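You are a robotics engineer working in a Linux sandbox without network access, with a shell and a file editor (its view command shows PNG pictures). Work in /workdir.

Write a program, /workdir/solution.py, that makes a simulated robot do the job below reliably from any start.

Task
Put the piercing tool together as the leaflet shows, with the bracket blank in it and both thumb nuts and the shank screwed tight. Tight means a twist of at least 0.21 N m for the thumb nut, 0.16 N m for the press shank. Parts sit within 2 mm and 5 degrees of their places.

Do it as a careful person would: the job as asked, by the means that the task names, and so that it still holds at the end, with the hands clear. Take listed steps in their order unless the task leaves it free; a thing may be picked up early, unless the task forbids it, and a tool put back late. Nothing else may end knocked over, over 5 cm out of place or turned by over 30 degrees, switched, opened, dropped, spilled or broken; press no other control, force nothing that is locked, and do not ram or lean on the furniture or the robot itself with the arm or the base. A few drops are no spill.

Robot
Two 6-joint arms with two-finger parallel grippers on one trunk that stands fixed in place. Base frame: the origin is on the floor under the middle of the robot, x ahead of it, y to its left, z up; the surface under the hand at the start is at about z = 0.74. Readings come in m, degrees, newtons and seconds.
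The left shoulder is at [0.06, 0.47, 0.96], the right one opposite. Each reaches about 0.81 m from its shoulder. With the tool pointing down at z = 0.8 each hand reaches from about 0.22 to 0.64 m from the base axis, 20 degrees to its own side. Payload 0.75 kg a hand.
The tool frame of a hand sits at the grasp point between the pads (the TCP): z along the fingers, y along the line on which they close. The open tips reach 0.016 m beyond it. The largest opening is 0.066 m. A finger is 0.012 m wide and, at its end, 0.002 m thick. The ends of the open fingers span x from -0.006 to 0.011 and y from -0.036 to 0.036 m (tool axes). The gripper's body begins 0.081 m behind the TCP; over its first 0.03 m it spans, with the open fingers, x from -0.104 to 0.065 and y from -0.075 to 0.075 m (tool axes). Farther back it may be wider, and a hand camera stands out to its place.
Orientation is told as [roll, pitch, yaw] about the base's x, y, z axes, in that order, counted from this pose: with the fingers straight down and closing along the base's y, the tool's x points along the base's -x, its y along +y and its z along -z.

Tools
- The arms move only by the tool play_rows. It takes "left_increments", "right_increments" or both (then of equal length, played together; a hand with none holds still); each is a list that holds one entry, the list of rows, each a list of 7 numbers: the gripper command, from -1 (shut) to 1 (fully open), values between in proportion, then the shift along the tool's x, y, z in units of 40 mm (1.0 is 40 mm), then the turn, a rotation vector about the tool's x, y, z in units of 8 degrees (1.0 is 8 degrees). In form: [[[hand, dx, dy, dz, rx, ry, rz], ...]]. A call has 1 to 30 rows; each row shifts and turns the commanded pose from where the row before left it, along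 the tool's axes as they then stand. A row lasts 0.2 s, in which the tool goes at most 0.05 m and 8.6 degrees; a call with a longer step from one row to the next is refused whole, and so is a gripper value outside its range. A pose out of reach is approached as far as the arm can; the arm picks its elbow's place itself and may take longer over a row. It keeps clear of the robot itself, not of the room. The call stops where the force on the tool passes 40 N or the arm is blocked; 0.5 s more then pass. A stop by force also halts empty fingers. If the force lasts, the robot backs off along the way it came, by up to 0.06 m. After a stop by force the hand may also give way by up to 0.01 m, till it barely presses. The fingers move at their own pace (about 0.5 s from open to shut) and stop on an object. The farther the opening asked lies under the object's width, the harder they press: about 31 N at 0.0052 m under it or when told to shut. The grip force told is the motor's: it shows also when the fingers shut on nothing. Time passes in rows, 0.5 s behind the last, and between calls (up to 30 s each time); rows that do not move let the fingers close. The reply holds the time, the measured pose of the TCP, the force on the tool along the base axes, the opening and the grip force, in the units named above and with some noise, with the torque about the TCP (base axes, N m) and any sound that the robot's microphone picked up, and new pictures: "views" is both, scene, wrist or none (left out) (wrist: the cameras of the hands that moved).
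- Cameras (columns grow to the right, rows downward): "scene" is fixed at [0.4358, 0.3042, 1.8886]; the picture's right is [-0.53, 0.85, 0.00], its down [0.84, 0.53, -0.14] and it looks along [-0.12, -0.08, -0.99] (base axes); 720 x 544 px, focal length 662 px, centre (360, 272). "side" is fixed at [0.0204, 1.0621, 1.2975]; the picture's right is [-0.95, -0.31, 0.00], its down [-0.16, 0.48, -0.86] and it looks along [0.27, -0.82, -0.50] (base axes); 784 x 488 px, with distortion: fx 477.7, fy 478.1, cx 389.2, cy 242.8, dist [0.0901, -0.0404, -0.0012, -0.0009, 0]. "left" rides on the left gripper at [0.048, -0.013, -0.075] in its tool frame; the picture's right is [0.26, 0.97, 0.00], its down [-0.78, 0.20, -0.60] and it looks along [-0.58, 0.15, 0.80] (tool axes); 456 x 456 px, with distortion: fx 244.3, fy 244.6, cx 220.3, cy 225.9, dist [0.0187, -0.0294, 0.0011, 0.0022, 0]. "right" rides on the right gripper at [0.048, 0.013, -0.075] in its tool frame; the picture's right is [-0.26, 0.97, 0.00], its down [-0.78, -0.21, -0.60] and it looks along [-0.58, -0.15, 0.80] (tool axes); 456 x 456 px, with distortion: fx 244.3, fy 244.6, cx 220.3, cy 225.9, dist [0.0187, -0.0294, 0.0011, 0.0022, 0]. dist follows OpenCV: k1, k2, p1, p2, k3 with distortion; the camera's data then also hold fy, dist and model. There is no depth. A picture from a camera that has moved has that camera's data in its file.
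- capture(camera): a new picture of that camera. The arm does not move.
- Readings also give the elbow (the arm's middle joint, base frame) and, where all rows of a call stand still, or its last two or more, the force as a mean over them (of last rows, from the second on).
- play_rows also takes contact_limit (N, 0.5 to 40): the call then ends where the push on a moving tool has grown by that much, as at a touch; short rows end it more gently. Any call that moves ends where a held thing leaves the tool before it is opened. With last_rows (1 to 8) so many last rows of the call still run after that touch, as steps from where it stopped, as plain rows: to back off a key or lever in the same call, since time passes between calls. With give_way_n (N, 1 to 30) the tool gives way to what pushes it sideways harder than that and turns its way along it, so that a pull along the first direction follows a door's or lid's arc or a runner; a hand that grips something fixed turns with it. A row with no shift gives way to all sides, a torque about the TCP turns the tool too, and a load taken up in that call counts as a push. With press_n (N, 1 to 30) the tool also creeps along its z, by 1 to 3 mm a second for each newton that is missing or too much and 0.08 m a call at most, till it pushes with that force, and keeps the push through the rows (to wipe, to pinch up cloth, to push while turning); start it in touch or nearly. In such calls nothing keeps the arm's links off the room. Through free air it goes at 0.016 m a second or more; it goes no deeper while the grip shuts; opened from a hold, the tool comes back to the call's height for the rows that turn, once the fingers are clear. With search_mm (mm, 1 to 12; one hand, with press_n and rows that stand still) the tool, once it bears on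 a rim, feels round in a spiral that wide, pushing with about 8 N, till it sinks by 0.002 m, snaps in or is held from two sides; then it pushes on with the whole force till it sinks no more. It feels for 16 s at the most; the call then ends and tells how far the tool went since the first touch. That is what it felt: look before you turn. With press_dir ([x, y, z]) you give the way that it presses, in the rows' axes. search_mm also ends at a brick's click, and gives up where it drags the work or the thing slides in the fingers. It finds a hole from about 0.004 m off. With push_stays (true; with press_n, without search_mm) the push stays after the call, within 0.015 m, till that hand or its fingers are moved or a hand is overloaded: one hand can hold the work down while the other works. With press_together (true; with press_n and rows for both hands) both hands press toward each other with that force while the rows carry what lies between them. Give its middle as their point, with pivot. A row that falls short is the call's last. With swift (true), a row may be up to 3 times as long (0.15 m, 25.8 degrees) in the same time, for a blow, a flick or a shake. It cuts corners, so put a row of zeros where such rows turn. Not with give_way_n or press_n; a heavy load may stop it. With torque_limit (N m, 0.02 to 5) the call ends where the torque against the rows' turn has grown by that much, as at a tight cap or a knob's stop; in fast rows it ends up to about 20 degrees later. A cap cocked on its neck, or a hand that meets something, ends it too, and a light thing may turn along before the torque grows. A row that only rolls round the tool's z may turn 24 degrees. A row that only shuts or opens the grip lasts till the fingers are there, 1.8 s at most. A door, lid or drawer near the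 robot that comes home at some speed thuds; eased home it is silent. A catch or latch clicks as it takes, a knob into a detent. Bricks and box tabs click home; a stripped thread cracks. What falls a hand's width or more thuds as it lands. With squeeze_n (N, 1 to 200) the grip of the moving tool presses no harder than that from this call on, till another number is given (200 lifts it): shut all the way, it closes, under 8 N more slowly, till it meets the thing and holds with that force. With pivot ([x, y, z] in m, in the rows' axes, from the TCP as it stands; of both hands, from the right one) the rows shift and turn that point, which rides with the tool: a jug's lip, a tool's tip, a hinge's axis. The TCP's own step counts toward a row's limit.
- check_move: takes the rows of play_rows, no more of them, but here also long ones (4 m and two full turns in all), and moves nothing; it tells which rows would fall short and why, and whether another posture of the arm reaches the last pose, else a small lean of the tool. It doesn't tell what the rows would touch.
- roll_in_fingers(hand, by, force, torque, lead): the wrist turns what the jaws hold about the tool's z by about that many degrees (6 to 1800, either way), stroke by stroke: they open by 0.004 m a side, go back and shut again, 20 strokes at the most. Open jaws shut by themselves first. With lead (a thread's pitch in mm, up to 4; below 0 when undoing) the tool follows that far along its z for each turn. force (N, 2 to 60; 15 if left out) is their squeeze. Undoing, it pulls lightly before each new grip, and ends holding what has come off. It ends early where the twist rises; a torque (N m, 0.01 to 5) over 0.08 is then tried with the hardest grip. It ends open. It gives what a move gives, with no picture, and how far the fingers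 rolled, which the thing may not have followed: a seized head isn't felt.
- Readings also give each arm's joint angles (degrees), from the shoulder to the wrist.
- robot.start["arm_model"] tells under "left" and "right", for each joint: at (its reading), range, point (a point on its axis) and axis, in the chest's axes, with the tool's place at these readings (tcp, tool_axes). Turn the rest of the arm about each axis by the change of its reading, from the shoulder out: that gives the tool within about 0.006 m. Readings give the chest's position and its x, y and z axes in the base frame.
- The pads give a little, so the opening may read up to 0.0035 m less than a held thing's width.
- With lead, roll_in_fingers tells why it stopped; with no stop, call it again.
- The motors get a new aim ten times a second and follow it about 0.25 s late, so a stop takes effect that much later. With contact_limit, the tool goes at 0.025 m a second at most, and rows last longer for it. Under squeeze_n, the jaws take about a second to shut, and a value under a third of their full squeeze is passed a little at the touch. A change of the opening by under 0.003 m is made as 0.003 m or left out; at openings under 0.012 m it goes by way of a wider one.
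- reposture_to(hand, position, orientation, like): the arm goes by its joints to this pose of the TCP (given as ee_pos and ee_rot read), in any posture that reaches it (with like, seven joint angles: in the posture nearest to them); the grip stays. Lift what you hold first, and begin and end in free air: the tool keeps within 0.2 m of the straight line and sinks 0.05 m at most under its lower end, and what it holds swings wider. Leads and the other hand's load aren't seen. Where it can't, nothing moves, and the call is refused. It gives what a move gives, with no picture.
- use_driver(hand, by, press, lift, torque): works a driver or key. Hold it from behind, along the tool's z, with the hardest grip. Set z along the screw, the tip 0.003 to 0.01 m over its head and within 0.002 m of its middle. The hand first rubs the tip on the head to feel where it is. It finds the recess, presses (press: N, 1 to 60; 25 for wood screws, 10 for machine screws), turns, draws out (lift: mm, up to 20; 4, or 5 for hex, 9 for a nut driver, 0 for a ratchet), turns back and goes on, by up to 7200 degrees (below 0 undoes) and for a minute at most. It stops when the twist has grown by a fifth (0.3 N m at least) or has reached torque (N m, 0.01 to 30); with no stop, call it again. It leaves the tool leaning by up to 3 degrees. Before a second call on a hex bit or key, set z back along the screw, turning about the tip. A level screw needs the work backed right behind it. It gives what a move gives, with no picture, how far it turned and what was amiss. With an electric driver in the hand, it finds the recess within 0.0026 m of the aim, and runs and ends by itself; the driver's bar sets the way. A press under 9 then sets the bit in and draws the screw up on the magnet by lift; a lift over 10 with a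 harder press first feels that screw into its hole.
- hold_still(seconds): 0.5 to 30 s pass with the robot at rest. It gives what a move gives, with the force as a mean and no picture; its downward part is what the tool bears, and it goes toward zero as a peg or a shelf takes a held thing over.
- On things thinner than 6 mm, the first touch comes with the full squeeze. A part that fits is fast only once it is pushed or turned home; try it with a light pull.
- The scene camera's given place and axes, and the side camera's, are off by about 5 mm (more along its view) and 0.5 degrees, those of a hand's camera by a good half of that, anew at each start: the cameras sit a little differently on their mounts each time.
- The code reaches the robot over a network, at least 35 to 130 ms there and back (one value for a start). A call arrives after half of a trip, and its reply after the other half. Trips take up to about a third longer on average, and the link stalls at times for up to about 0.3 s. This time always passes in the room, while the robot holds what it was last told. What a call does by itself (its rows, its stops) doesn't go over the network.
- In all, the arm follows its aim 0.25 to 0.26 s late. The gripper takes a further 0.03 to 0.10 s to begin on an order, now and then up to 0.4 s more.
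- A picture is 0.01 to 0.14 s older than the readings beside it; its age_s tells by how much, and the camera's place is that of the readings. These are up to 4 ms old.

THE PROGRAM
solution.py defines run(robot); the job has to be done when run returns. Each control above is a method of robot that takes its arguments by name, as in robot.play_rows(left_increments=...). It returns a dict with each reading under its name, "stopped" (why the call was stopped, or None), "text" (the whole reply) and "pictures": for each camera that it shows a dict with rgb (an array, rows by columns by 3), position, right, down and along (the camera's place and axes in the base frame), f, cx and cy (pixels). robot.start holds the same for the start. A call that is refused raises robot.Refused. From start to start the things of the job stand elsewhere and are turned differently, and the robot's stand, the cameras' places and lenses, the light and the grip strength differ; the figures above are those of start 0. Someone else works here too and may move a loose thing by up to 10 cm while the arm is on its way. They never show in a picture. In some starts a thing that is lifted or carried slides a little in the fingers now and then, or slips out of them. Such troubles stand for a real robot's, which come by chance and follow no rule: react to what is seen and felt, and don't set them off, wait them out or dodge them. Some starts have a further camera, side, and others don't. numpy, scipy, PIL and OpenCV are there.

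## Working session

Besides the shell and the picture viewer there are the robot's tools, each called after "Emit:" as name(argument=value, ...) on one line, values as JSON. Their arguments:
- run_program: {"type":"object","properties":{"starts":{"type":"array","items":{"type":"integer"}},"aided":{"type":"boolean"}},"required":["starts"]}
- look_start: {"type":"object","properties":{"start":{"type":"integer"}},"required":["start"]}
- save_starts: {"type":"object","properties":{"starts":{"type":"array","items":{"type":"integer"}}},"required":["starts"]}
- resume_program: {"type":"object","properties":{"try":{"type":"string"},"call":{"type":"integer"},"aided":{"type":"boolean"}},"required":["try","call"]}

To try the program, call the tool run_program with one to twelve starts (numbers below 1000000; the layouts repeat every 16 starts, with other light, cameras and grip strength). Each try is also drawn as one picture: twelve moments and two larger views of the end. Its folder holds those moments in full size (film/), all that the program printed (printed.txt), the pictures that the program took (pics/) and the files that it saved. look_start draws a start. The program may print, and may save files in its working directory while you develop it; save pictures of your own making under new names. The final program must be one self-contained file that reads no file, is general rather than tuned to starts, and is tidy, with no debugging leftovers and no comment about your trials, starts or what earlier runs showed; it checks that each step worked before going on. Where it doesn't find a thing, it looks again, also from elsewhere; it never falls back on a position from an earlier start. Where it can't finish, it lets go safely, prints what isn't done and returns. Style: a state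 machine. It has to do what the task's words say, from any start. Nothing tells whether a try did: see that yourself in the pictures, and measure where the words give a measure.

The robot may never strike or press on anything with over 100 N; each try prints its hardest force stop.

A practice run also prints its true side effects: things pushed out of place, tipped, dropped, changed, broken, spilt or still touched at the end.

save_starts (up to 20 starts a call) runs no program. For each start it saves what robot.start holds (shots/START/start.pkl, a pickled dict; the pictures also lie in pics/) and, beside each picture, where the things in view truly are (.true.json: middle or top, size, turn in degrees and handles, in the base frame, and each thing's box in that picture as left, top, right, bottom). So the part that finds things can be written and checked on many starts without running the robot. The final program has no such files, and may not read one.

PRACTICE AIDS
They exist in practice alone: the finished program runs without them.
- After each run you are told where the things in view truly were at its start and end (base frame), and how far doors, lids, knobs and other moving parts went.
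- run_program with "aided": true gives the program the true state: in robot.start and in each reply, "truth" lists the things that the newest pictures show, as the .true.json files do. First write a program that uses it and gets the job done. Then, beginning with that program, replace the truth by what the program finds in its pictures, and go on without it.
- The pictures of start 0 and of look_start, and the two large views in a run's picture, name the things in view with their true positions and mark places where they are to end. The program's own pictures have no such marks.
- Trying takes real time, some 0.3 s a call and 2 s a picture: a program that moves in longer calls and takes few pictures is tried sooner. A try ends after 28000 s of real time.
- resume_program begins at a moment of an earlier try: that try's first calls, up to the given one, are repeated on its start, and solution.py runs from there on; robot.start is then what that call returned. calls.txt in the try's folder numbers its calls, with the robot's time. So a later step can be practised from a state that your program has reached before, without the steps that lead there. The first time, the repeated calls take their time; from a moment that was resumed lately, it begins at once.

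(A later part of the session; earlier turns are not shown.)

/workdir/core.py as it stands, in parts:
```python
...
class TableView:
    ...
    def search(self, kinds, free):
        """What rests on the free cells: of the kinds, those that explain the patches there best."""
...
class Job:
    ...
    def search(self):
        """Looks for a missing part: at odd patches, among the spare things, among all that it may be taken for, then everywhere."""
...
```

```bash
cd /workdir; grep "plan nut\|DONE" runs/069_start159/log.txt | tail -14; awk '{n=substr($1,2)+0; if(n>=886&&n<=945)print}' runs/069_start159/log.txt | cut -c1-170; cat src/s65_plan.py
```

```text
[100 204s] DONE die bush on the right tries 1 misses 0 strokes 0 [-0.  0. -0.] tilt 0.1
[134 256s] DONE die bush on the left tries 1 misses 0 strokes 0 [0. 0. 0.] tilt 0.0
[170 311s] DONE bracket blank tries 1 misses 0 strokes 0 [-0.5 -0.1  0. ] tilt 0.1
[214 384s] DONE brass spacer on the right tries 1 misses 0 strokes 0 [ 0.9 -0.1  0. ] tilt 0.1
[256 453s] DONE brass spacer on the left tries 1 misses 0 strokes 0 [ 0.7 -0.4  0. ] tilt 0.1
[304 530s] DONE die spring on the right tries 1 misses 0 strokes 0 [ 1.6 -0.   0. ] tilt 0.1
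[346 601s] DONE die spring on the left tries 1 misses 0 strokes 0 [1.  0.5 0. ] tilt 0.1
[390 675s] DONE punch plate tries 1 misses 0 strokes 0 [ 0.5 -0.5 -0. ] tilt 0.1
[438 743s] DONE piercing punch on the right tries 1 misses 0 strokes 0 [-0.2 -0.5 -0. ] tilt 0.2
[499 846s] DONE piercing punch on the left tries 2 misses 0 strokes 0 [-0.  -0.3 -0. ] tilt 0.2
[569 955s] DONE top plate tries 2 misses 0 strokes 0 [ 0.4 -0.5 -0. ] tilt 0.1
[573 963s]    plan nut(264,-243) right lean -26 cost 11.4 stop None
[573 963s]    plan nut(699,-217) right lean 38 cost 16.0 stop None
[1444 2126s] DONE thumb nut on the right tries 4 misses 0 strokes 53 [ 0.1  0.  -0. ] tilt 0.1
[886 1431s]    move r 2.7 off [-1.3 -1.3 -2.4 -0.3  0.2  0.1] F [1.9 1.9 0.1] b [ 0.2 -0.2  0.4 -0.3 -0.2  0.3] 
[887 1432s]    move r 3.1 off [-1.4 -1.2 -2.3 -0.5  0.4  0.3] F [ 0.4 -0.2 -2. ] b [ 0.2 -0.1  0.4 -0.3 -0.   0.3] 
[888 1432s]    move r 3.0 off [-0.3 -0.3 -1.  -0.1  0.1  0.1] F [ 1.8  1.5 -2. ] b [ 0.2 -0.   0.4 -0.3  0.   0.2] 
[889 1434s]    grip r 0.0 -> 27.4 20.8 
[890 1434s]    move r 0.0 off [ 0.  -0.1 -0.1  0.   0.1 -0. ] F [-1.3 -0.2 -0.2] b [ 0.1 -0.   0.4 -0.2  0.   0.2] 
[890 1434s] STATE turn thumb nut on the right cpu 67
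[891 1436s]    move r 0.9 off [ 0.4  0.7  0.3  0.1 -0.3  1.1] F [5.1 5.7 0. ] b [ 0.1  0.1  0.3 -0.   0.  -0.4] 
[891 1436s]    roll 8 -> 38 tw 0.34 o 27.7 [ 0.1  0.3 -0.8] 
[892 1437s]    mean 0.26
[893 1438s]    move r 1.1 off [ 0.3  0.5  0.3  0.1 -0.2  0.4] F [6.1 5.3 0.6] b [ 0.1 -0.   0.4 -0.2 -0.  -0. ] 
[893 1438s]    roll 8 -> 46 tw 0.28 o 28.6 [ 0.6  0.3 -1. ] 
[894 1440s]    mean 0.21
[895 1441s]    move r 1.3 off [ 0.2 -0.3  0.4  0.2 -0.2  0.5] F [4.  5.  0.2] b [ 0.1 -0.1  0.7 -0.1 -0.1 -0.1] 
[895 1441s]    roll 8 -> 54 tw 0.16 o 29.1 [ 0.5  0.4 -0.8] 
[896 1442s]    mean 0.13
[897 1444s]    move r 1.6 off [ 0.8  1.   0.3  0.  -0.2  0.2] F [-3.5 -5.6 -0.9] b [ 0.1  0.1  0.2 -0.2  0.   0.1] 
[897 1444s]    roll 8 -> 62 tw 0.06 o 29.1 [ 1.5 -0.  -1.3] 
[898 1445s]    move r 1.6 off [ 1.8  0.6  0.5  0.2  0.1 -0.2] F [-3.9 -5.4 -0.8] b [ 0.   0.1  0.1 -0.1  0.1  0.2] 
[898 1445s]    roll 8 -> 70 tw -0.08 o 28.6 [ 2.9  0.2 -1.8] 
[899 1446s]    move r 1.7 off [ 1.9 -0.   0.5  0.4 -0.1  0.2] F [-3.2 -5.   0.2] b [-0.  -0.1  0.5 -0.1 -0.1  0.1] 
[899 1446s]    roll 8 -> 78 tw -0.04 o 27.3 [ 4.1  0.4 -2.4] 
[900 1447s]    grip r 38.4 -> 38.2 0.0 
[900 1447s] STATE regrip thumb nut on the right cpu 67
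[901 1448s]    move r 0.0 off [-0.1 -0.3 -0.  -0.1  0.1 -0.1] F [-1.2 -1.9 -0.6] b [ 0.1 -0.   0.4 -0.2  0.1  0.2] 
[902 1450s]    move r 6.4 off [ 0.4  1.1  0.9  0.4 -0.4 -0.5] F [-4.  -4.1 -0.1] b [ 0.2 -0.2  0.7 -0.3 -0.2  0.4] 
[902 1450s]    roll -48 -> 30 tw 0.01 o 38.2 [1.6 0.1 0.2] 
[903 1451s]    see903 base True 0.75 n786 d0.9 [-0.1  0.5 -0.1  0.2  0.1  0.1]
[903 1451s]    see903 top plate True 0.82 n643 d0.9 [ 0.1 -0.1 -0.1  0.   0.1 -0.1]
[903 1451s]    see903 punch plate True 0.90 n409 d0.7 [-0.1 -0.1  0.2  0.   0.  -0.1]
[903 1451s]    see903 die plate True 0.66 n233 d0.3 [ 0. -0. -0.  0. -0. -0.]
[904 1452s]    move r 1.7 off [ 0.2  0.8  0.2  0.  -0.2 -0.2] F [-2.8 -2.9  0.9] b [ 0.2 -0.   0.4 -0.3  0.   0.3] 
[905 1453s]    grip r 0.0 -> 27.6 21.1 
[906 1454s]    move r 0.0 off [-0.1 -0.   0.1  0.   0.1  0. ] F [-0.8 -1.4 -3.1] b [ 0.2 -0.   0.4 -0.3  0.   0.3] 
[906 1454s] STATE turn thumb nut on the right cpu 67
[907 1455s]    move r 0.9 off [ 0.8  1.   0.2 -0.2 -0.2  0.9] F [ 5.1  5.9 -1.9] b [ 0.2  0.2 -0.1 -0.2  0.2  0. ] 
[907 1455s]    roll 8 -> 38 tw 0.36 o 27.6 [ 1.7  0.4 -0.7] 
[908 1457s]    mean 0.23
[909 1458s]    move r 1.0 off [ 0.3  0.2  0.1  0.1 -0.3  0.7] F [ 5.6  4.6 -0.6] b [ 0.2 -0.   0.4 -0.2 -0.1  0. ] 
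[909 1458s]    roll 8 -> 46 tw 0.26 o 28.6 [ 2.1  0.4 -0.8] 
[910 1459s]    mean 0.17
[911 1461s]    move r 1.1 off [ 0.3  0.   0.   0.  -0.1  0.7] F [ 3.3  5.8 -1.4] b [ 0.1 -0.   0.4 -0.1 -0.  -0.1] 
[911 1461s]    roll 8 -> 54 tw 0.22 o 29.1 [ 2.4  0.3 -1. ] 
[912 1462s]    mean 0.19
[913 1463s]    move r 1.3 off [ 0.6  0.1  0.3  0.1 -0.   0.1] F [-3.4 -5.8 -0.4] b [ 0.1  0.   0.3 -0.2  0.   0.2] 
[913 1463s]    roll 8 -> 62 tw 0.06 o 29.3 [ 2.7  0.3 -1. ] 
[914 1464s]    move r 1.4 off [1.5 0.5 0.3 0.2 0.1 0.1] F [-2.8 -4.3  0. ] b [ 0.1  0.1  0.1 -0.1  0.   0.2] 
[914 1464s]    roll 8 -> 70 tw -0.03 o 28.6 [ 3.8  0.2 -1.6] 
[915 1466s]    move r 1.6 off [ 2.4  0.3  0.6  0.1 -0.1  0.2] F [-4.1 -6.6  0.3] b [ 0.   0.1  0.1 -0.2  0.   0.1] 
[915 1466s]    roll 8 -> 78 tw 0.00 o 27.2 [ 5.6  0.4 -2.3] 
[916 1467s]    grip r 38.4 -> 38.2 0.1 
[916 1467s] STATE regrip thumb nut on the right cpu 67
[917 1468s]    move r 0.0 off [-0.2 -0.2  0.2 -0.1  0.1 -0. ] F [-3.6 -3.9 -0.6] b [ 0.2 -0.   0.3 -0.3  0.1  0.3] 
[918 1470s]    move r 6.0 off [ 1.8  0.1 -0.5  0.3 -0.1 -0.6] F [-3.8 -3.4 -0.3] b [ 0.1  0.1  0.3 -0.3 -0.1  0.5] 
[918 1470s]    roll -48 -> 30 tw -0.00 o 38.2 [ 0.4  1.8 -0.9] 
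[919 1471s]    see919 base True 0.77 n786 d1.2 [-0.1  0.1  0.1  0.2  0.1  0.1]
[919 1471s]    see919 top plate True 0.80 n614 d0.9 [-0.1  0.1 -0.2 -0.1  0.1  0.1]
[919 1471s]    see919 punch plate True 0.89 n408 d0.9 [-0.1 -0.   0.3 -0.   0.   0. ]
[919 1471s]    see919 die plate True 0.69 n233 d0.4 [ 0.1 -0.  -0.   0.  -0.  -0.1]
[920 1472s]    move r 1.8 off [ 1.6  1.4  3.   0.3 -0.3 -0.1] F [-2.  -2.3 -0.9] b [ 0.2  0.  -0.  -0.3  0.1  0.4] 
[921 1473s]    move r 3.5 off [ 0.9  0.8  1.4  0.3 -0.3 -0.1] F [ 0.2 -0.6  1.7] b [ 0.2 -0.1 -0.  -0.3  0.   0.3] 
[922 1474s]    move r 2.1 off [-1.  -0.3 -1.  -0.1  0.2 -0. ] F [2.1 3.2 0.7] b [ 0.2 -0.1  0.1 -0.2  0.   0.4] 
[923 1475s]    grip r 0.0 -> 27.6 20.8 
[924 1476s]    move r 0.0 off [ 0.  -0.   0.   0.  -0.  -0.1] F [-0.8 -0.2 -0.9] b [ 0.2 -0.1  0.1 -0.2  0.   0.4] 
[924 1476s] STATE turn thumb nut on the right cpu 67
[925 1477s]    move r 0.9 off [-0.2 -0.6  0.3  0.2 -0.4  0.9] F [4.4 4.1 0. ] b [ 0.1 -0.2  0.5 -0.1 -0.1 -0.1] 
[925 1477s]    roll 8 -> 38 tw 0.26 o 27.2 [-1.9  0.2 -0.8] 
[926 1478s]    mean 0.23
[927 1480s]    move r 1.1 off [-0.5 -1.1  0.1 -0.2 -0.3  0.8] F [3.4 3.4 0.8] b [ 0.2 -0.2  0.4 -0.2 -0.  -0. ] 
[927 1480s]    roll 8 -> 46 tw 0.34 o 28.1 [-3.2  0.4 -0.2] 
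[928 1481s]    mean 0.23
[929 1482s]    move r 1.3 off [-1.2 -0.9  0.3 -0.3 -0.2  0.7] F [1.3 1.8 0.3] b [ 0.2 -0.2  0.3 -0.2  0.   0.1] 
[929 1482s]    roll 8 -> 54 tw 0.22 o 28.7 [-4.6  0.3  0.6] 
[930 1483s]    mean 0.15
[931 1485s]    move r 1.3 off [-1.8 -0.4  0.1 -0.1  0.3  0.5] F [-6.6 -8.7  4.1] b [ 0.2 -0.2  0.3 -0.   0.1  0.1] 
[931 1485s]    roll 8 -> 62 tw 0.02 o 28.1 [-6.3 -0.1  1.2] 
[932 1486s]    move r 1.4 off [-2.8 -0.6 -0.1 -0.5  0.5  0.4] F [ -8.8 -12.3   4.7] b [ 0.3 -0.1  0.1 -0.1  0.3  0.2] 
[932 1486s]    roll 8 -> 70 tw 0.09 o 26.2 [-9.2 -0.3  2. ] 
[933 1487s]    move r 1.3 off [-2.6 -0.8 -0.2 -0.4  0.3  0.5] F [-7.9 -9.   4.1] b [ 0.3 -0.2  0.3 -0.1  0.1  0.2] 
[933 1487s]    roll 8 -> 78 tw 0.20 o 25.1 [-12.    0.5   2.5] 
[934 1488s]    mean 0.13
[935 1490s]    grip r 38.4 -> 37.9 0.2 
[935 1490s] STATE regrip thumb nut on the right cpu 67
[936 1490s]    move r 0.0 off [ 0.   0.1  0.1  0.  -0.  -0. ] F [ 0.6  0.  -1.4] b [ 0.2 -0.1  0.  -0.2  0.   0.4] 
[937 1493s]    move r 16.3 off [ 0.6  0.5 -2.7 -0.  -0.1 -0.3] F [-4.  -4.1 -0.3] b [ 0.3  0.2  0.  -0.3 -0.1  0.5] 
[937 1493s]    roll -48 -> 30 tw -0.05 o 37.9 [-0.6  0.5 -2.7] 
[938 1494s]    see938 base True 0.76 n785 d1.0 [-0.   0.2 -0.1  0.2  0.1  0.1]
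[938 1494s]    see938 top plate True 0.85 n610 d1.2 [ 0.   0.1 -0.3 -0.   0.1 -0. ]
[938 1494s]    see938 punch plate True 0.93 n395 d0.8 [-0.1  0.   0.2 -0.  -0.   0. ]
[938 1494s]    see938 die plate True 0.65 n223 d0.3 [-0.  0. -0.  0. -0.  0.]
[939 1495s]    move r 2.5 off [ 0.7  1.2  1.5  0.2 -0.4  0. ] F [-3.  -2.5 -1.5] b [ 0.3 -0.1 -0.1 -0.3 -0.   0.4] 
[940 1496s]    move r 1.6 off [ 0.2  0.8  0.6  0.2 -0.1  0.1] F [-0.5  0.5  0.1] b [ 0.3 -0.1 -0.1 -0.2 -0.1  0.3] 
[941 1497s]    grip r 0.0 -> 27.9 20.5 
[942 1498s]    move r 0.0 off [ 0.1 -0.   0.   0.   0.  -0. ] F [ 1.4  2.5 -0.3] b [ 0.3 -0.1 -0.1 -0.2 -0.1  0.3] 
[942 1498s] STATE turn thumb nut on the right cpu 68
[943 1499s]    move r 0.8 off [-0.6 -0.9  0.  -0.1 -0.1  0.9] F [ 5.4  4.6 -0.6] b [ 0.2 -0.2  0.1 -0.1 -0.1 -0.1] 
[943 1499s]    roll 8 -> 38 tw 0.28 o 27.2 [-1.2  0.1  1.2] 
[944 1500s]    mean 0.19
[945 1502s]    move r 0.9 off [-0.8 -1.1  0.2 -0.  -0.2  0.7] F [3.2 3.4 0.2] b [ 0.2 -0.3  0.3 -0.1 -0.2 -0. ] 
[945 1502s]    roll 8 -> 46 tw 0.25 o 28.1 [-2.5  0.4  1.7] 
# ------------------------------------------------------------------ planning how a part gets to its seat

LOOK_RISE, HOVER = 45 * MM, 8 * MM
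COST_OF_A_STOP, STEEPEST, SKEW = 4.0, 56 * DEG, 14 * DEG
PALM = np.array([(-8, -3, 6, 11), (-72.3, -75.3, -75.3, -72.3)]) * MM  # x and z of the tool, as far as a post gets in between the fingers


def spins(kind, upright):
    """The turns about its own axis that leave a part as it is, and its y axis level."""
    angles = np.arange(0, 360, 15) if kind.round and upright else [0] if kind.period > np.pi else [0, 180]
    return np.array([pose(rot_z(angle * DEG)) for angle in angles])


def skewed(tools, point, angle):
    """The tool poses, turned about the vertical through that point of theirs."""
    turned = pose(rot_z(angle)) @ tools
    turned[..., :3, 3] += (tools - turned)[..., :3, :] @ [*point, 1]
    return turned


def posture_costs(side, tools, rise, payload=0.0):
    """What it costs the arm to be at the tool poses and to rise from there."""
    q = joints_for(side, tools)
    cost = strain(q) + strain(joints_for(side, raised(tools, rise)))
    cost += 3 * np.clip(shoulder_load(q, payload) - LIFTING_LIMIT + 0.7, 0, None) ** 2
    slant = np.arccos(np.clip(-tools[..., 2, 2], -1, 1))
    cost += (slant / (32 * DEG)) ** 2 + (np.maximum(slant - STEEPEST, 0) / (1.5 * DEG)) ** 2
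    return np.where(slant > STEEPEST + 8 * DEG, np.inf, cost)


def holding_costs(side, tools, rise, payload, obstacles, opening, least=0.5 * MM):
    cost = posture_costs(side, tools, rise, payload)
    possible = np.isfinite(cost)
    if possible.any():
        cost[possible] += obstacles.crowding(side, opening, tools[possible], least)
    return cost


def aiming_costs(side, tools):
    """An arm that is stretched out is unsteady, and a camera that looks flat misjudges how far away things are."""
    bend = joints_for(side, tools)[..., 2] - ELBOW_STRAIGHT
    steepness = np.maximum(-tools[..., 2, :3] @ [-0.5, 0, 0.87], 0.3)
    return 0.25 / np.sin(np.clip(bend, 5 * DEG, 90 * DEG)) ** 2 + 0.5 * (1 / steepness ** 2 - 1)


def free_to_turn(side, tools, q, obstacles, opening, least_bend=32 * DEG, most_load=LIFTING_LIMIT):
    """Whether the open hand may pass through each of a round of tool poses, with the joints q, as it turns a screw."""
    points = hand_points(side, opening)[0]
    free = np.minimum(q - LOWEST_JOINTS, HIGHEST_JOINTS - q).min(-1) > 3 * DEG
    free &= (np.abs(q - np.roll(q, 1, -2)).max(-1) < np.pi) & (q[..., 2] > least_bend) & (shoulder_load(q, 0) < most_load)
    if free.any():
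        free[free] = obstacles.gaps(carry_all(tools[free], points[points[:, 2] < 0]), 12 * MM).min(1) > 6 * MM
    return free


def held_off(seat, step, tools):
    """By how much the palm on the post beside a bush's seat keeps the hand over these poses."""
    if step.kind is not BUSH:
        return 0.0
    post = carry(seat @ inverse(step.place), np.array([np.sign(step.place[0, 3]) * POST_X, 0, POST_TOP]) * MM)
    x, _, z = np.einsum("...ji,...j->i...", tools[..., :3, :3], post - tools[..., :3, 3])
    return np.maximum(np.interp(x, *PALM) - z, 0) / np.cos(tilt_of(tools))


class Leg:
    """One carry: the hand takes the part, turned by spin, at a grasp of the grip; to its seat, or to a stop (rest, place) on the table."""

    def __init__(self, thing, hand, spin, skew, grip, grasp, stop, cost):
        self.thing, self.hand, self.spin, self.skew, self.grip, self.grasp = thing, hand, spin, skew, grip, grasp
        self.stop, self.cost = stop, cost
        self.origin = thing.rest, thing.place

    @property
    def tool(self):
        """The tool's pose on the part where that lies."""
        return skewed(self.thing.pose @ self.spin @ self.grasp, self.grip.pad, self.skew)

    @property
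    def pivoted(self):
        """Whether the part has turned so far in the fingers that it needs a new grip."""
        return length(between(self.thing.local @ self.grasp, np.eye(4))[3:]) > 12 * DEG

    @property
    def hold(self):
        """The tool's pose on the part when that rests on the table, which lays a pivoted part flat again."""
        return self.grasp if self.pivoted else inverse(self.thing.local)


class Planner:
    """Finds the cheapest way of a loose part to a step's seat, if need be with stops on the table for a new grip.

    The earlier steps are those that are still to be done before this one. A hold is a hand with one grasp.
    """

    def __init__(self, bench, thing, step, failures=(), earlier=()):
        self.bench, self.thing, self.step, self.kind, self.failures = bench, thing, step, thing.kind, failures
        self.obstacles = bench.obstacles(thing)
        self.later_obstacles = bench.obstacles(thing, earlier) if earlier else self.obstacles

    def table_costs(self, side, tools, grip, obstacles=None):
        return holding_costs(side, tools, LOOK_RISE, self.kind.weight, obstacles or self.obstacles, grip.to_take)

    def _spins(self, rest):
        return spins(self.kind, rest.period == 0)

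    def _for_each_hold(self, costs_of, grips=None):
        return np.concatenate([costs_of(side, grip) for side in SIDES for grip in grips or self.kind.grips])

    def seat_costs(self, side, grip, grasps, least_gap=1 * MM):
        """For each grasp and each turn of the part on its seat."""
        step = self.step
        tools = raised(self.bench.seat_of(step) @ spins(self.kind, True) @ grasps[:, None], step.drop)
        rise = step.entry + HOVER - step.drop
        cost = holding_costs(side, tools, rise, self.kind.weight, self.later_obstacles, grip.to_let_go, least_gap)
        entering, possible = raised(tools, step.entry - step.drop), np.isfinite(cost)
        cost += aiming_costs(side, entering)
        if self.kind is BUSH and possible.any():  # a post stands between the shut fingers
            cost[possible] += self.later_obstacles.crowding(side, grip.width, entering[possible], least_gap)
        along_base = tools[..., :3, 0] @ self.bench.first(BASE).pose[:3, 0]
        if self.kind is BUSH:  # the camera belongs over the die's block, which only the fingers' steeper flank clears
            cost[along_base * step.seat[0, 3] > 0] = np.inf
            short = held_off(self.bench.seat_of(step), step, tools)
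            cost += np.where(short < 3.2 * MM, (short / MM) ** 2, np.inf) + (tilt_of(tools) / (12 * DEG)) ** 2
        elif self.kind.round:  # looking along the base, the camera cannot tell how far along it the hand is
            cost += 1.5 * along_base ** 2
        if step.torque:
            q = joints_for(side, tools)
            free = free_to_turn(side, raised(tools, 3.5 * MM - step.drop), q, self.later_obstacles, grip.to_take)
            ahead, behind = (np.cumprod([np.roll(free, way * k, 1) for k in range(1, 9)], 0).sum(0) for way in (1, -1))
            cost += 12 / (1 + ahead) + 60 / (2 + ahead + behind) - 4.6  # short strokes are slow; a short first one may miss the thread
            cost += 4 * (tilt_of(tools) > 1 * DEG) + (q[..., 5] + np.pi) / (2 * np.pi)
        return cost + (tilt_of(tools) / (32 * DEG)) ** 2

    def _ways_to_take(self, grips):
        """The part's spins as it lies, each also with the hand askew: shutting fingers set a little right, pressing ones need not."""
        most = 0 if not self.thing.rest.period or self.kind.weight >= 2 else 4 if isinstance(grips[0], Press) else 1
        return [(spin, k * SKEW) for k in sorted(range(most, -most - 1, -1), key=abs) for spin in self._spins(self.thing.rest)]

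    def _taking_costs(self, obstacles, grips=None):
        """For each hold and each way to take the part."""
        def costs_of(side, grip):
            tools = np.stack([skewed(self.thing.pose @ spin @ grip.tools, grip.pad, skew) for spin, skew in ways], 1)
            costs = self.table_costs(side, tools, grip, obstacles) + 3 * (grip is not self.kind.grip)
            costs += [4 * abs(skew) / SKEW for _, skew in ways]
            for failed in self.failures:
                alike = np.einsum("...ij,ij->...", tools[..., :3, :3], failed[:3, :3]) > 1 + 2 * np.cos(20 * DEG)
                costs += 1.5 * (alike & (np.linalg.norm(tools[..., :3, 3] - failed[:3, 3], axis=-1) < 40 * MM))
            return costs

        ways = self._ways_to_take(grips or self.kind.grips)
        return self._for_each_hold(costs_of, grips)

    def _stops(self):
        """The rests and places where the part has room on bare table, and what each costs."""
        clear = cv2.erode((self.bench.top & ~self.bench.unseen).astype(np.uint8), disc(24 * MM)) > 0
        strange = cv2.morphologyEx(self.bench.strange.astype(np.uint8), cv2.MORPH_OPEN, disc(4 * MM))
        clear &= cv2.dilate(strange, disc(14 * MM)) == 0
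        spots = [(x, y) for x in np.arange(0.215, 0.56, 0.022) for y in np.arange(-0.2, 0.46, 0.022)]
        stops, costs = [], []
        for rest in [rest for rest in self.kind.rests if np.isfinite(rest.toll)]:
            places = [(x, y, yaw) for x, y in spots for yaw in np.arange(0, rest.period + 1e-9, rest.period / 12 or 1)[:12]]
            points = carry_all(np.array([rest.at(*place) for place in places]), part_points(self.kind.shape)[::2])
            cells = np.round((points[..., :2] - MAP_CORNER) / CELL).astype(int)
            on_table = np.nonzero(clear[cells[..., 0], cells[..., 1]].all(1))[0]
            gaps = self.obstacles.gaps(points[on_table]).min(1) if len(on_table) else []
            for k, gap in zip(on_table, gaps):
                if gap > 6 * MM:
                    stops.append((rest, places[k]))
                    failed = sum(length(tool[:2, 3] - places[k][:2]) < 50 * MM for tool in self.failures)
                    by_trunk = max(0.0, 0.29 - places[k][0]) / 0.04
                    way = length(self.thing.middle[:2] - places[k][:2]) / 0.3
                    costs.append(COST_OF_A_STOP + rest.toll + 1.5 * (1 - gap / FAR_ENOUGH) ** 2 + by_trunk + failed + way)
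        return stops, np.array(costs)

    def _holds_at(self, stops, costs_of):
        """What each hold costs at each of the stops, which have one rest."""
        poses = np.array([rest.at(*place) for rest, place in stops])[:, None] @ self._spins(stops[0][0])
        return self._for_each_hold(lambda side, grip: costs_of(side, poses @ grip.tools[:, None, None], grip).min(2)).T

    def _by_way_of_stops(self, taking, seating, at_once):
        """The costs of finishing from each hold, and the first stop on the best way; None where that goes at once to the seat."""
        stops, stop_costs = self._stops()
        if not stops:
            return at_once, None
        groups = [[stop for stop in stops if stop[0] is rest] for rest in self.kind.rests]
        holds = np.vstack([self._holds_at(group, lambda side, tools, _: posture_costs(side, tools, LOOK_RISE, self.kind.weight))
                           for group in groups if group])
        checked = set()
        while True:
            finishing, choices = seating, []
            for straight in (seating, at_once):
                leaving = holds + finishing
                through = holds + (leaving.min(1) + stop_costs)[:, None]
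                choices.append((np.where(through.min(0) < straight, through.argmin(0), -1), leaving))
                finishing = np.minimum(straight, through.min(0))
            hold, way = (taking + finishing).argmin(), []
            for first_stops, leaving in reversed(choices):
                if first_stops[hold] < 0:
                    break
                way.append(first_stops[hold])
                hold = leaving[way[-1]].argmin()
            if checked.issuperset(way) or np.isinf((taking + finishing).min()):
                return finishing, stops[way[0]] if way else None
            for k in set(way) - checked:
                holds[k] = self._holds_at([stops[k]], functools.partial(self.table_costs, obstacles=self.later_obstacles))[0]
                checked.add(k)

    def way_out(self, leg):
        """A stop that is cheap to reach for the part in the hand; if there is none, the place where it was taken."""
        stops, costs = self._stops()
        for k, (rest, place) in enumerate(stops):
            costs[k] += posture_costs(leg.hand.side, rest.at(*place) @ self._spins(rest) @ leg.hold, LOOK_RISE, self.kind.weight).min()
        for k in np.argsort(costs)[:200]:
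            if np.isfinite(self.stop_pose(leg, stops[k])[0]):
                return stops[k]
        return leg.origin

    def stop_pose(self, leg, stop):
        """What it costs to set down the held part at a stop, and the part's pose there."""
        rest, place = stop
        poses = rest.at(*place) @ self._spins(rest)
        costs = self.table_costs(leg.hand.side, raised(poses @ leg.hold, 3 * MM), leg.grip)
        return costs.min(), poses[costs.argmin()]

    def _cheapest_leg(self, by_way, finishing, stop, grips):
        costs = by_way.min(1) + finishing
        best = costs.argmin()
        if np.isinf(costs[best]):
            return None
        hand, grip, grasp = [(hand, grip, grasp) for hand in self.bench.hands for grip in grips for grasp in grip.tools][best]
        return Leg(self.thing, hand, *self._ways_to_take(grips)[by_way[best].argmin()], grip, grasp, stop, costs[best])

    def _first_leg(self, by_way, early):
        seating = self._for_each_hold(lambda side, grip: self.seat_costs(side, grip, grip.tools).min(1) if grip.fits
                                      else np.full(len(grip.tools), np.inf))
        taking, finishing, stop = by_way.min(1), seating + (np.inf if early else 0), None
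        if (taking + finishing).min() > taking.min() + seating.min() + COST_OF_A_STOP:
            finishing, stop = self._by_way_of_stops(taking, seating, finishing)
        return self._cheapest_leg(by_way, finishing, stop, self.kind.grips)

    def first_leg(self):
        """The first carry of the cheapest way, else a hold by which to slide the part to a better place; None if there is neither."""
        leg = self._first_leg(self._taking_costs(self.obstacles), False)
        if leg is None:
            grips = [self.kind.ends or Press(self.kind.shape, self.thing.rest)]
            return self._cheapest_leg(self._taking_costs(self.obstacles, grips), 100.0, None, grips)
        return leg

    def early_leg(self):
        """A carry to a stop now, if the earlier steps would bar the way to the part where it lies; else None."""
        later = self._taking_costs(self.later_obstacles)
        if later.min() < 2.5:
            return None
        now = self._taking_costs(self.obstacles)
        if later.min() <= now.min() + 1.5:
            return None
        early, late = self._first_leg(now, True), self._first_leg(later, False)
        return early if early and (late is None or early.cost < late.cost - 1) else None
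```

```bash
cd /workdir; cat src/s27_kinds.py; cat src/s42_body.py; cat src/s40_kinematics.py; for d in runs/068_* runs/064_*; do echo -n "$d "; tail -1 $d/calls.txt; done
```

```text
class Rest:
    """A way of resting on the table: the thing's pose there, and the turn after which it looks the same.

    The odds weigh it when things are sought; the toll is what it costs to set the thing down that way.
    """

    def __init__(self, period, R=None, shift=(0, 0, 0), odds=1.0, toll=0.0):
        self.period, self.odds, self.toll = period * DEG, odds, toll
        self.pose = pose(R, np.array(shift) * MM)

    def at(self, x, y, yaw):
        return pose(rot_z(yaw), (x, y, TABLE)) @ self.pose

    def place_of(self, T):
        spot = T @ inverse(self.pose)
        return spot[0, 3], spot[1, 3], np.arctan2(spot[1, 0], spot[0, 0])


def lying(height, radius, period=180, odds=0.8, toll=3):
    return Rest(period, rot_y(90 * DEG), (-height / 2, 0, radius), odds, toll)


WIDEST, PAD_MIDDLE, PAD_HALF_WIDTH, TIPS = 66 * MM, 3.25 * MM, 5.15 * MM, 16.5 * MM
SLIGHT_LEANS = [0] + [way * lean for lean in (3, 6, 10, 15, 20, 26, 32, 38, 44) for way in (1, -1)]
ALL_LEANS = SLIGHT_LEANS + [way * lean for lean in (50, 56, 70, 80, 90, 100, 110) for way in (1, -1)]
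SIDE_ON_LEANS = [lean for lean in ALL_LEANS if not -40 < lean < 60]  # the hand's camera sees a slender part from the side


class Grip:
    """How a part is held (mm): across y of one of the frames, so deep past the middle, the fingers nowhere below lowest.

    A grip that fits may take the part right to its seat.
    """

    def __init__(self, width, middle, depth, lowest, on_axis=False, leans=SLIGHT_LEANS, frames=(np.eye(4),), fits=True):
        self.width, self.fits = width * MM, fits
        self.to_take, self.to_let_go = np.minimum(np.array([width + 9, max(width + 5, 23)]) * MM, WIDEST)
        self.pad = np.array([1.2 * MM if on_axis else PAD_MIDDLE, 0, TIPS - depth * MM])
        self.tools = np.array([frame @ self._tool(lean * DEG, middle * MM, lowest * MM) for frame in frames for lean in leans])

    def _tool(self, lean, middle, lowest):
        """The tool's pose when it leans so far about the line on which the fingers close."""
        R = rot_y(lean) @ TOOL_DOWN
        T = pose(R, middle * UP - R @ self.pad)
        tips = carry(T, [(PAD_MIDDLE + side * PAD_HALF_WIDTH, 0, TIPS) for side in (1, -1)])
        return raised(T, max(0.0, lowest - tips[:, 2].min()))


def frames_at(xs, yaws=(0,), rest=Rest(0)):
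    """Frames for a grip: so far along x and so turned on the table, with the part at that rest."""
    return [inverse(rest.pose) @ pose(rot_z(yaw * DEG), (x * MM, 0, 0)) for x in xs for yaw in yaws]


class Press(Grip):
    """Nearly shut fingers on the top of a resting part, astride it where it lies on its round side."""

    def __init__(self, shape, rest):
        corners = carry(rest.pose, shape.corners)
        top, radius = corners[:, 2].max(), (abs(rest.pose[2, 2]) < 0.2) * np.ptp(corners[:, 2]) / 2 / MM
        axis = (*corners[corners[:, 2] > top - 1 * MM, :2].mean(0), top - radius * MM)
        frames = [inverse(rest.pose) @ pose(rot_z(yaw * DEG) @ rot_x(roll * DEG), axis)
                  for yaw in ((0, 180) if rest.period else (0,)) for roll in (0, 20, -20)]
        super().__init__(1.1 * radius, radius, 0, radius, leans=(0, 20, -20, 35, -35), frames=frames, fits=False)
        self.to_take = self.to_let_go = self.width


class Kind:
    """A kind of thing; least_share of its outline has to be seen, and its shape is right to within rough (mm).

    Its other grip is for awkward places; by its ends it can be drawn nearer.
    """

    def __init__(self, name, shape, colour, rests, grip=None, other_grip=None, ends=None, weight=0.0, least_share=0.5, rough=0.15):
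        self.name, self.shape, self.colour, self.rests = name, shape, colour, rests
        self.grip, self.grips, self.ends = grip, [grip, other_grip] if other_grip else [grip], ends
        self.weight, self.least_share = weight, least_share
        self.roughness = spread_of(rough, min(2.0, 0.5 * rough * MM / shape.radius / DEG))
        self.period = rests[0].period
        self.round = self.period == 0


def tube(name, colour, height, radius, bore, grip, **options):
    """A kind that stands or lies; lying, it can also be taken by its end faces."""
    rest = lying(height, radius)
    by_faces = Grip(height, radius, radius - 3.5, 1.5, leans=(0, 15, -15, 32, -32, 44, -44), frames=frames_at((0,), (-90, 90), rest), fits=False)
    return Kind(name, tube_shape(height, radius, bore), colour, [Rest(0), rest], grip, by_faces, **options)


LEAFLET = Kind("leaflet", leaflet_shape(), "steel", [Rest(360)], rough=5)
BASE = Kind("base", base_shape(), "steel", [Rest(180)], rough=0.2)
BLOCK = Kind("wooden block", Shape(2).box(-45, 45, -20, 20, 0, 28).circle(24, 0, 28, 4.25).circle(-24, 0, 28, 4.25),
             "orange", [Rest(180)], least_share=0.4, rough=0.6)
DIE_PLATE = Kind("die plate", die_plate_shape(), "steel", [Rest(180)], Grip(18, 22, 7, 14.5),
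                 Grip(62.6, 26, 4, 19, leans=ALL_LEANS, frames=frames_at((0,), (-90, 90))), ends=Grip(43.6, 6.5, 4, 2, frames=frames_at((-52, 52))),
                 weight=7, rough=0.25)
BUSH = tube("die bush", "steel", 14, 7.88, 2.5, Grip(16, 10.5, 2.5, 7.7, leans=ALL_LEANS))
BLANK = Kind("bracket blank", blank_shape(), "steel", [Rest(360)], Grip(11.5, 20, 3.6, 16.3, frames=frames_at((-5,), (0, 180))),
             least_share=0.42, rough=0.2)
SPACER = tube("brass spacer", "brass", 20, 11, 6.5, Grip(22, 15, 4, 10, leans=ALL_LEANS))
SPRING = tube("die spring", "red", 38, 11.5, 6.5, Grip(23, 28, 7, 18, leans=ALL_LEANS), least_share=0.45, rough=0.3)
PUNCH_PLATE = Kind("punch plate", plate_shape(19.85, 9.85, [(POST_X, 6.75), (PUNCH_X, 4.45)]), "steel", [Rest(180)],
                   Grip(40, 5.5, 4, 1.5), ends=Grip(40, 5.5, 4, 1.5, frames=frames_at((-88, -45, 45, 88))), weight=6.2, rough=0.25)
PUNCH_LYING, SHANK_LYING = Rest(360, rot_y(84 * DEG), (-24, 0, 3)), lying(44, 13.2, 360, odds=1, toll=0)
NUT_ON_RIM, NUT_UPTURNED = lying(14.6, 14.6, 360, toll=6), Rest(0, rot_y(180 * DEG), (0, 0, 14.6), odds=0, toll=np.inf)
PUNCH = Kind("piercing punch", punch_shape(), "steel", [Rest(0, odds=0, toll=np.inf), PUNCH_LYING], Grip(14, 43, 3, 37, leans=SIDE_ON_LEANS),
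             Grip(48, 4.5, 4, 0.6, frames=frames_at((0,), (-90, 90), PUNCH_LYING), fits=False), least_share=0.33, rough=0.3)
TOP_PLATE = Kind("top plate", plate_shape(19.75, 15, [(POST_X, 6.65)]).cone(15, 4, 25, 4, rims=(False, True)), "steel", [Rest(180)],
                 Grip(40, 8, 6, 2), Grip(8, 20.5, 4, 16, leans=(-44, -32, -15, 15, 32, 44), frames=frames_at((0,), range(0, 180, 30)), fits=False),
                 weight=3.5, rough=0.25)
NUT = Kind("thumb nut", nut_shape(), "brass", [Rest(0), NUT_ON_RIM, NUT_UPTURNED], Grip(29.4, 9.5, 6, 3.5, on_axis=True),
           Grip(29.4, 5, 4.5, 0.8, leans=(-50, -44, -38, 38, 44, 50), frames=frames_at((0,), (0,), NUT_UPTURNED), fits=False), least_share=0.45)
SHANK = Kind("press shank", shank_shape(), "steel", [Rest(0, odds=0.8), SHANK_LYING], Grip(26, 20, 8, 8, on_axis=True, leans=ALL_LEANS),
             Grip(44, 13, 6, 2, frames=frames_at((0,), (-90, 90), SHANK_LYING), fits=False), weight=1.6)
KINDS = [LEAFLET, BASE, BLOCK, DIE_PLATE, BUSH, BLANK, SPACER, SPRING, PUNCH_PLATE, PUNCH, TOP_PLATE, NUT, SHANK]
TWINS = {PUNCH_PLATE: TOP_PLATE, TOP_PLATE: PUNCH_PLATE}
HOST_PLACES = {host: pose(p=z * MM * UP) for host, z in ((BASE, 0), (DIE_PLATE, 18), (PUNCH_PLATE, 76.4), (TOP_PLATE, 86))}


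class Step:
    """A part's seat on a host that is there already (mm).

    Its guide takes it entry over the seat; from drop over the seat it is let go, or screwed down to the torque.
    It comes down so far outside the seat, where something stands close by on the inside.
    """

    def __init__(self, kind, host, x, z, entry, drop=0.0, torque=None, outside=0.0):
        self.kind, self.host, self.torque = kind, host, torque
        self.seat = pose(p=np.array([x, 0, z]) * MM)
        self.place = HOST_PLACES[host] @ self.seat
        self.entry, self.drop, self.outside = entry * MM, drop * MM, np.sign(x) * outside * MM
        self.name = kind.name + ("" if x == 0 else " on the right" if x > 0 else " on the left")


def pair(kind, host, x, z, **options):
    return [Step(kind, host, end * x, z, **options) for end in (1, -1)]


STEPS = [Step(DIE_PLATE, BASE, 0, 18, entry=6.75),
         *pair(BUSH, DIE_PLATE, PUNCH_X, 0, entry=12.2, drop=6.5, outside=5),
         Step(BLANK, DIE_PLATE, 0, 14, entry=19.15, drop=4.2),
         *pair(SPACER, BASE, POST_X, 18, entry=97.7),
         *pair(SPRING, BASE, POST_X, 38, entry=77.7),
         Step(PUNCH_PLATE, BASE, 0, 76.4, entry=39.3),
         *pair(PUNCH, PUNCH_PLATE, PUNCH_X, -28, entry=38, drop=2.5),
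         Step(TOP_PLATE, BASE, 0, 86, entry=29.7),
         *pair(NUT, BASE, POST_X, 101, entry=14.7, drop=8, torque=0.21),
         Step(SHANK, TOP_PLATE, 0, 15, entry=10.3, drop=7, torque=0.16)]


# ------------------------------------------------------------------ the robot's own body (mm)

TRUNK = Shape(50).box(-330, 168, -640, 640, 775, 835)
HAND_BODY = Shape(50).box(-104, 65, -75, 75, -111, -81).box(-130, 45, -45, 45, -215, -111)


def arm_shape(side, q):
    """Rough solids round the links of an arm, in the base frame."""
    T, points, _ = chain(side, q)
    shape, cube = Shape(), 45 * (np.indices((2, 2, 2)).reshape(3, -1).T * 2 - 1)
    for a, b in ((points[0] - 0.1 * UP, points[0]), points[1:3], points[2:4]):
        shape.solid(np.vstack([a / MM + cube, b / MM + cube]))
    for corners, _ in HAND_BODY.solids + finger_shape(WIDEST).solids:
        shape.solid(carry(T, corners) / MM)
    return shape


# ------------------------------------------------------------------ kinematics

SIDES = ("left", "right")
SHOULDER = {"left": np.array([0.06, 0.47, 0.96]), "right": np.array([0.06, -0.47, 0.96])}
UPPER_ARM, FOREARM, HAND = np.array([0.06, 0.0, 0.3]), 0.3, 0.1997
ELBOW_STRAIGHT = np.arctan2(UPPER_ARM[0], UPPER_ARM[2])
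LOWEST_JOINTS = np.array([-120, -70, 20, -130, 15, -168]) * DEG
HIGHEST_JOINTS = np.array([120, 68.5, 160, 130, 122, 168]) * DEG
LIFTING_LIMIT = 12.5  # N m on the shoulder


def chain(side, q):
    """The tool's pose at the joints q, with a point on each joint's axis and the axes."""
    waist = rot_z(q[0])
    upper = waist @ rot_y(q[1])
    fore = upper @ rot_y(q[2])
    rolled = fore @ rot_z(q[3])
    R = rolled @ rot_y(q[4]) @ rot_z(q[5])
    shoulder = SHOULDER[side]
    elbow = shoulder + upper @ UPPER_ARM
    wrist = elbow + FOREARM * fore[:, 2]
    return (pose(R, wrist + HAND * R[:, 2]), np.array([shoulder, shoulder, elbow, wrist, wrist, wrist]),
            np.array([UP, waist[:, 1], waist[:, 1], fore[:, 2], rolled[:, 1], R[:, 2]]))


def tool_at(side, q):
    return chain(side, q)[0]


def jacobian(side, q):
    T, points, axes = chain(side, q)
    return np.vstack([np.cross(axes, T[:3, 3] - points).T, axes.T])


def joints_for(side, T):
    """The joints for tool poses (..., 4, 4); beyond reach the elbow comes out straight."""
    R = T[..., :3, :3]
    wrist = T[..., :3, 3] - HAND * R[..., 2] - SHOULDER[side]
    upper = length(UPPER_ARM)
    bend = np.arccos(np.clip(((wrist ** 2).sum(-1) - upper ** 2 - FOREARM ** 2) / (2 * upper * FOREARM), -1, 1))
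    waist = np.arctan2(wrist[..., 1], wrist[..., 0])
    shoulder = (np.arctan2(np.hypot(wrist[..., 0], wrist[..., 1]), wrist[..., 2]) - ELBOW_STRAIGHT
                - np.arctan2(FOREARM * np.sin(bend), upper + FOREARM * np.cos(bend)))
    elbow = bend + ELBOW_STRAIGHT
    cw, sw, cp, sp = np.cos(waist), np.sin(waist), np.cos(shoulder + elbow), np.sin(shoulder + elbow)
    fore = np.stack([np.stack([cw * cp, sw * cp, -sp], -1), np.stack([-sw, cw, 0 * cw], -1),
                     np.stack([cw * sp, sw * sp, cp], -1)], -2)
    M = fore @ R
    return np.stack([waist, shoulder, elbow, np.arctan2(M[..., 1, 2], M[..., 0, 2]),
                     np.arccos(np.clip(M[..., 2, 2], -1, 1)), np.arctan2(M[..., 2, 1], -M[..., 2, 0])], -1)


def strain(q):
    """What a posture costs: little in the middle of the joints' ranges, infinity beyond them."""
    room = np.minimum(q - LOWEST_JOINTS, HIGHEST_JOINTS - q)
    comfort = np.array([10, 8, 20, 70, 25, 25]) * DEG
    return np.where(room.min(-1) < 0, np.inf, (np.clip(1 - room / comfort, 0, 1) ** 2).sum(-1))


def shoulder_load(q, payload):
    """The torque (N m) on the shoulder in postures (..., 6) with a payload (N) in the hand."""
    _, shoulder, elbow, roll, pitch, _ = np.moveaxis(q, -1, 0)
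    to_elbow = length(UPPER_ARM) * np.sin(shoulder + ELBOW_STRAIGHT)
    to_wrist = to_elbow + FOREARM * np.sin(shoulder + elbow)
    to_tool = to_wrist + HAND * (np.sin(shoulder + elbow) * np.cos(pitch) + np.cos(shoulder + elbow) * np.cos(roll) * np.sin(pitch))
    return 8.5 * (to_elbow + to_wrist) + (3.07 + payload) * to_tool


def gravity_load(side, q):
    """The torques (N m) that the arm's own weight puts on its joints."""
    T, points, axes = chain(side, q)
    shoulder, elbow, wrist = points[1:4]
    masses = ((0.79, shoulder + 0.75 * (elbow - shoulder), 2), (0.32, elbow + 0.35 * (wrist - elbow), 3),
              (0.41, elbow + 0.84 * (wrist - elbow), 4), (0.12, wrist + 0.047 * T[:3, 2], 5),
              (0.6, wrist + 0.095 * T[:3, 2] - 0.015 * T[:3, 0], 6))
    load = np.zeros(6)
    for mass, centre, carried_by in masses:
        arms = centre - points[:carried_by]
        load[:carried_by] += 9.81 * mass * (axes[:carried_by, 1] * arms[:, 0] - axes[:carried_by, 0] * arms[:, 1])
    return load


runs/068_start152 1342 1878.9 s reposture_to
runs/068_start153 1350 2002.7 s reposture_to
runs/068_start155 1305 1787.3 s reposture_to
runs/068_start156 1559 2376.0 s reposture_to
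runs/068_start157 1335 1758.3 s reposture_to
runs/068_start158 1370 2024.2 s reposture_to
runs/068_start159 2756 3762.3 s reposture_to
runs/068_start160 1312 1804.4 s reposture_to
runs/068_start161 1182 1609.0 s reposture_to
runs/068_start162 1750 2771.1 s reposture_to
runs/068_start163 1318 2066.4 s reposture_to
runs/068_start164 1439 2037.8 s reposture_to
runs/064_start141 1404 2081.5 s reposture_to
runs/064_start142 1387 2093.4 s reposture_to
runs/064_start143 1314 1931.7 s reposture_to
runs/064_start144 480 897.2 s capture
runs/064_start145 1432 2118.4 s reposture_to
runs/064_start146 1760 2722.4 s reposture_to
runs/064_start147 1296 1908.5 s reposture_to
runs/064_start148 1334 1920.6 s reposture_to
runs/064_start149 1388 1853.4 s reposture_to
runs/064_start150 1365 1939.8 s reposture_to
runs/064_start151 1361 1930.7 s reposture_to
runs/064_start154 1206 1646.3 s reposture_to
```

```bash
cd /workdir; python - <<'E'
import glob,re,collections
rows=[]
for f in sorted(glob.glob('runs/0[3-6]*/log.txt')):
    last=None;grip=[];tw=[];lean=None;side=None;stiff=0
    for l in open(f):
        m=re.search(r'plan (nut|shank)\S* (left|right) (OTHER )?(SKEW )?lean (-?\d+) cost (\S+) stop None',l)
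        if m: last=(last if last and last[0]==l.split()[0] else (l.split()[0],[])); last[1].append((float(m[6]),m[2],int(m[5])))
        m=re.search(r'grip (\w) 0.0 -> (\S+) (\S+)',l)
        if m: grip.append(float(m[3]));side=m[1]
        m=re.search(r'mean (\S+)',l)
        if m: tw.append(float(m[1]))
        m=re.search(r'DONE (.*) tries (\d+) misses (\d+) strokes (\d+)',l)
        if m:
            if int(m[4]) and last:
                c=min(last[1]);rows.append((f.split('/')[1],m[1][:5]+m[1][-5:],side,c[2],int(m[4]),round(sorted(grip)[len(grip)//2]) if grip else 0,len(tw),sorted(tw)[-2:]))
            grip=[];tw=[]
print(len(rows))
for r in rows:
    if r[3] or r[4]>16: print(r)
import numpy as np
for k in ('thumb','press'):
    U=[r for r in rows if not r[3] and r[1].startswith(k)]
    print(k,len(U),np.percentile([r[4] for r in U],[5,50,95,100]),np.percentile([r[6] for r in U],[5,50,95,100]),np.percentile([r[5] for r in U],[0,5,50,100]))
    for r in U:
        if r[5]<=23: print('  weak',r)
E
```

```text
103
('032_start21', 'thumbright', 'l', -26, 17, 33, 5, [0.31, 0.38])
('032_start25', 'thumbright', 'l', -10, 15, 33, 5, [0.35, 0.4])
('032_start46', 'pressshank', 'l', -10, 17, 27, 5, [0.27, 0.34])
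('032_start50', 'thumbright', 'r', -20, 19, 25, 8, [0.28, 0.32])
('032_start50', 'thumb left', 'l', -15, 19, 25, 7, [0.33, 0.33])
('032_start50', 'pressshank', 'l', -32, 30, 25, 20, [0.29, 0.3])
('037_start63', 'thumbright', 'r', -26, 18, 33, 6, [0.3, 0.33])
('038_start73', 'thumbright', 'l', -10, 15, 33, 7, [0.32, 0.37])
('043_start18', 'pressshank', 'l', -32, 32, 33, 18, [0.34, 0.43])
('051_start98', 'thumbright', 'r', -20, 19, 28, 7, [0.28, 0.31])
('051_start98', 'thumb left', 'l', -15, 18, 28, 4, [0.31, 0.33])
('051_start98', 'pressshank', 'l', -32, 41, 28, 50, [0.3, 0.3])
('051_start99', 'thumbright', 'l', -6, 14, 28, 3, [0.34, 0.37])
('054_start121', 'thumbright', 'l', -10, 15, 33, 9, [0.34, 0.36])
('054_start126', 'pressshank', 'l', -10, 17, 27, 3, [0.26, 0.31])
('054_start127', 'thumbright', 'r', -26, 18, 29, 6, [0.33, 0.35])
('055_start114', 'thumbright', 'r', -15, 26, 22, 4, [0.25, 0.3])
('055_start114', 'thumb left', 'l', -15, 18, 22, 7, [0.31, 0.32])
('055_start114', 'pressshank', 'l', -32, 34, 22, 30, [0.28, 0.29])
('069_start159', 'thumbright', 'r', -26, 53, 21, 111, [0.3, 0.34])
thumb 57 [ 9.  9.  9. 10.] [2. 4. 6. 8.] [21. 22. 29. 33.]
  weak ('032_start22', 'thumbright', 'l', 0, 9, 22, 5, [0.25, 0.32])
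  weak ('032_start22', 'thumb left', 'l', 0, 9, 22, 5, [0.27, 0.38])
  weak ('035_start22', 'thumb left', 'l', 0, 9, 22, 4, [0.3, 0.37])
  weak ('037_start61', 'thumbright', 'r', 0, 8, 21, 6, [0.27, 0.29])
  weak ('037_start61', 'thumb left', 'l', 0, 10, 21, 7, [0.34, 0.37])
  weak ('054_start125', 'thumbright', 'r', 0, 9, 22, 5, [0.25, 0.29])
  weak ('054_start125', 'thumb left', 'l', 0, 9, 22, 2, [0.24, 0.26])
press 26 [9. 9. 9. 9.] [2. 3. 4. 4.] [21. 22. 30. 33.]
  weak ('032_start22', 'pressshank', 'l', 0, 9, 22, 4, [0.28, 0.31])
  weak ('037_start61', 'pressshank', 'l', 0, 9, 21, 2, [0.25, 0.27])
  weak ('054_start125', 'pressshank', 'l', 0, 9, 22, 3, [0.24, 0.31])
```

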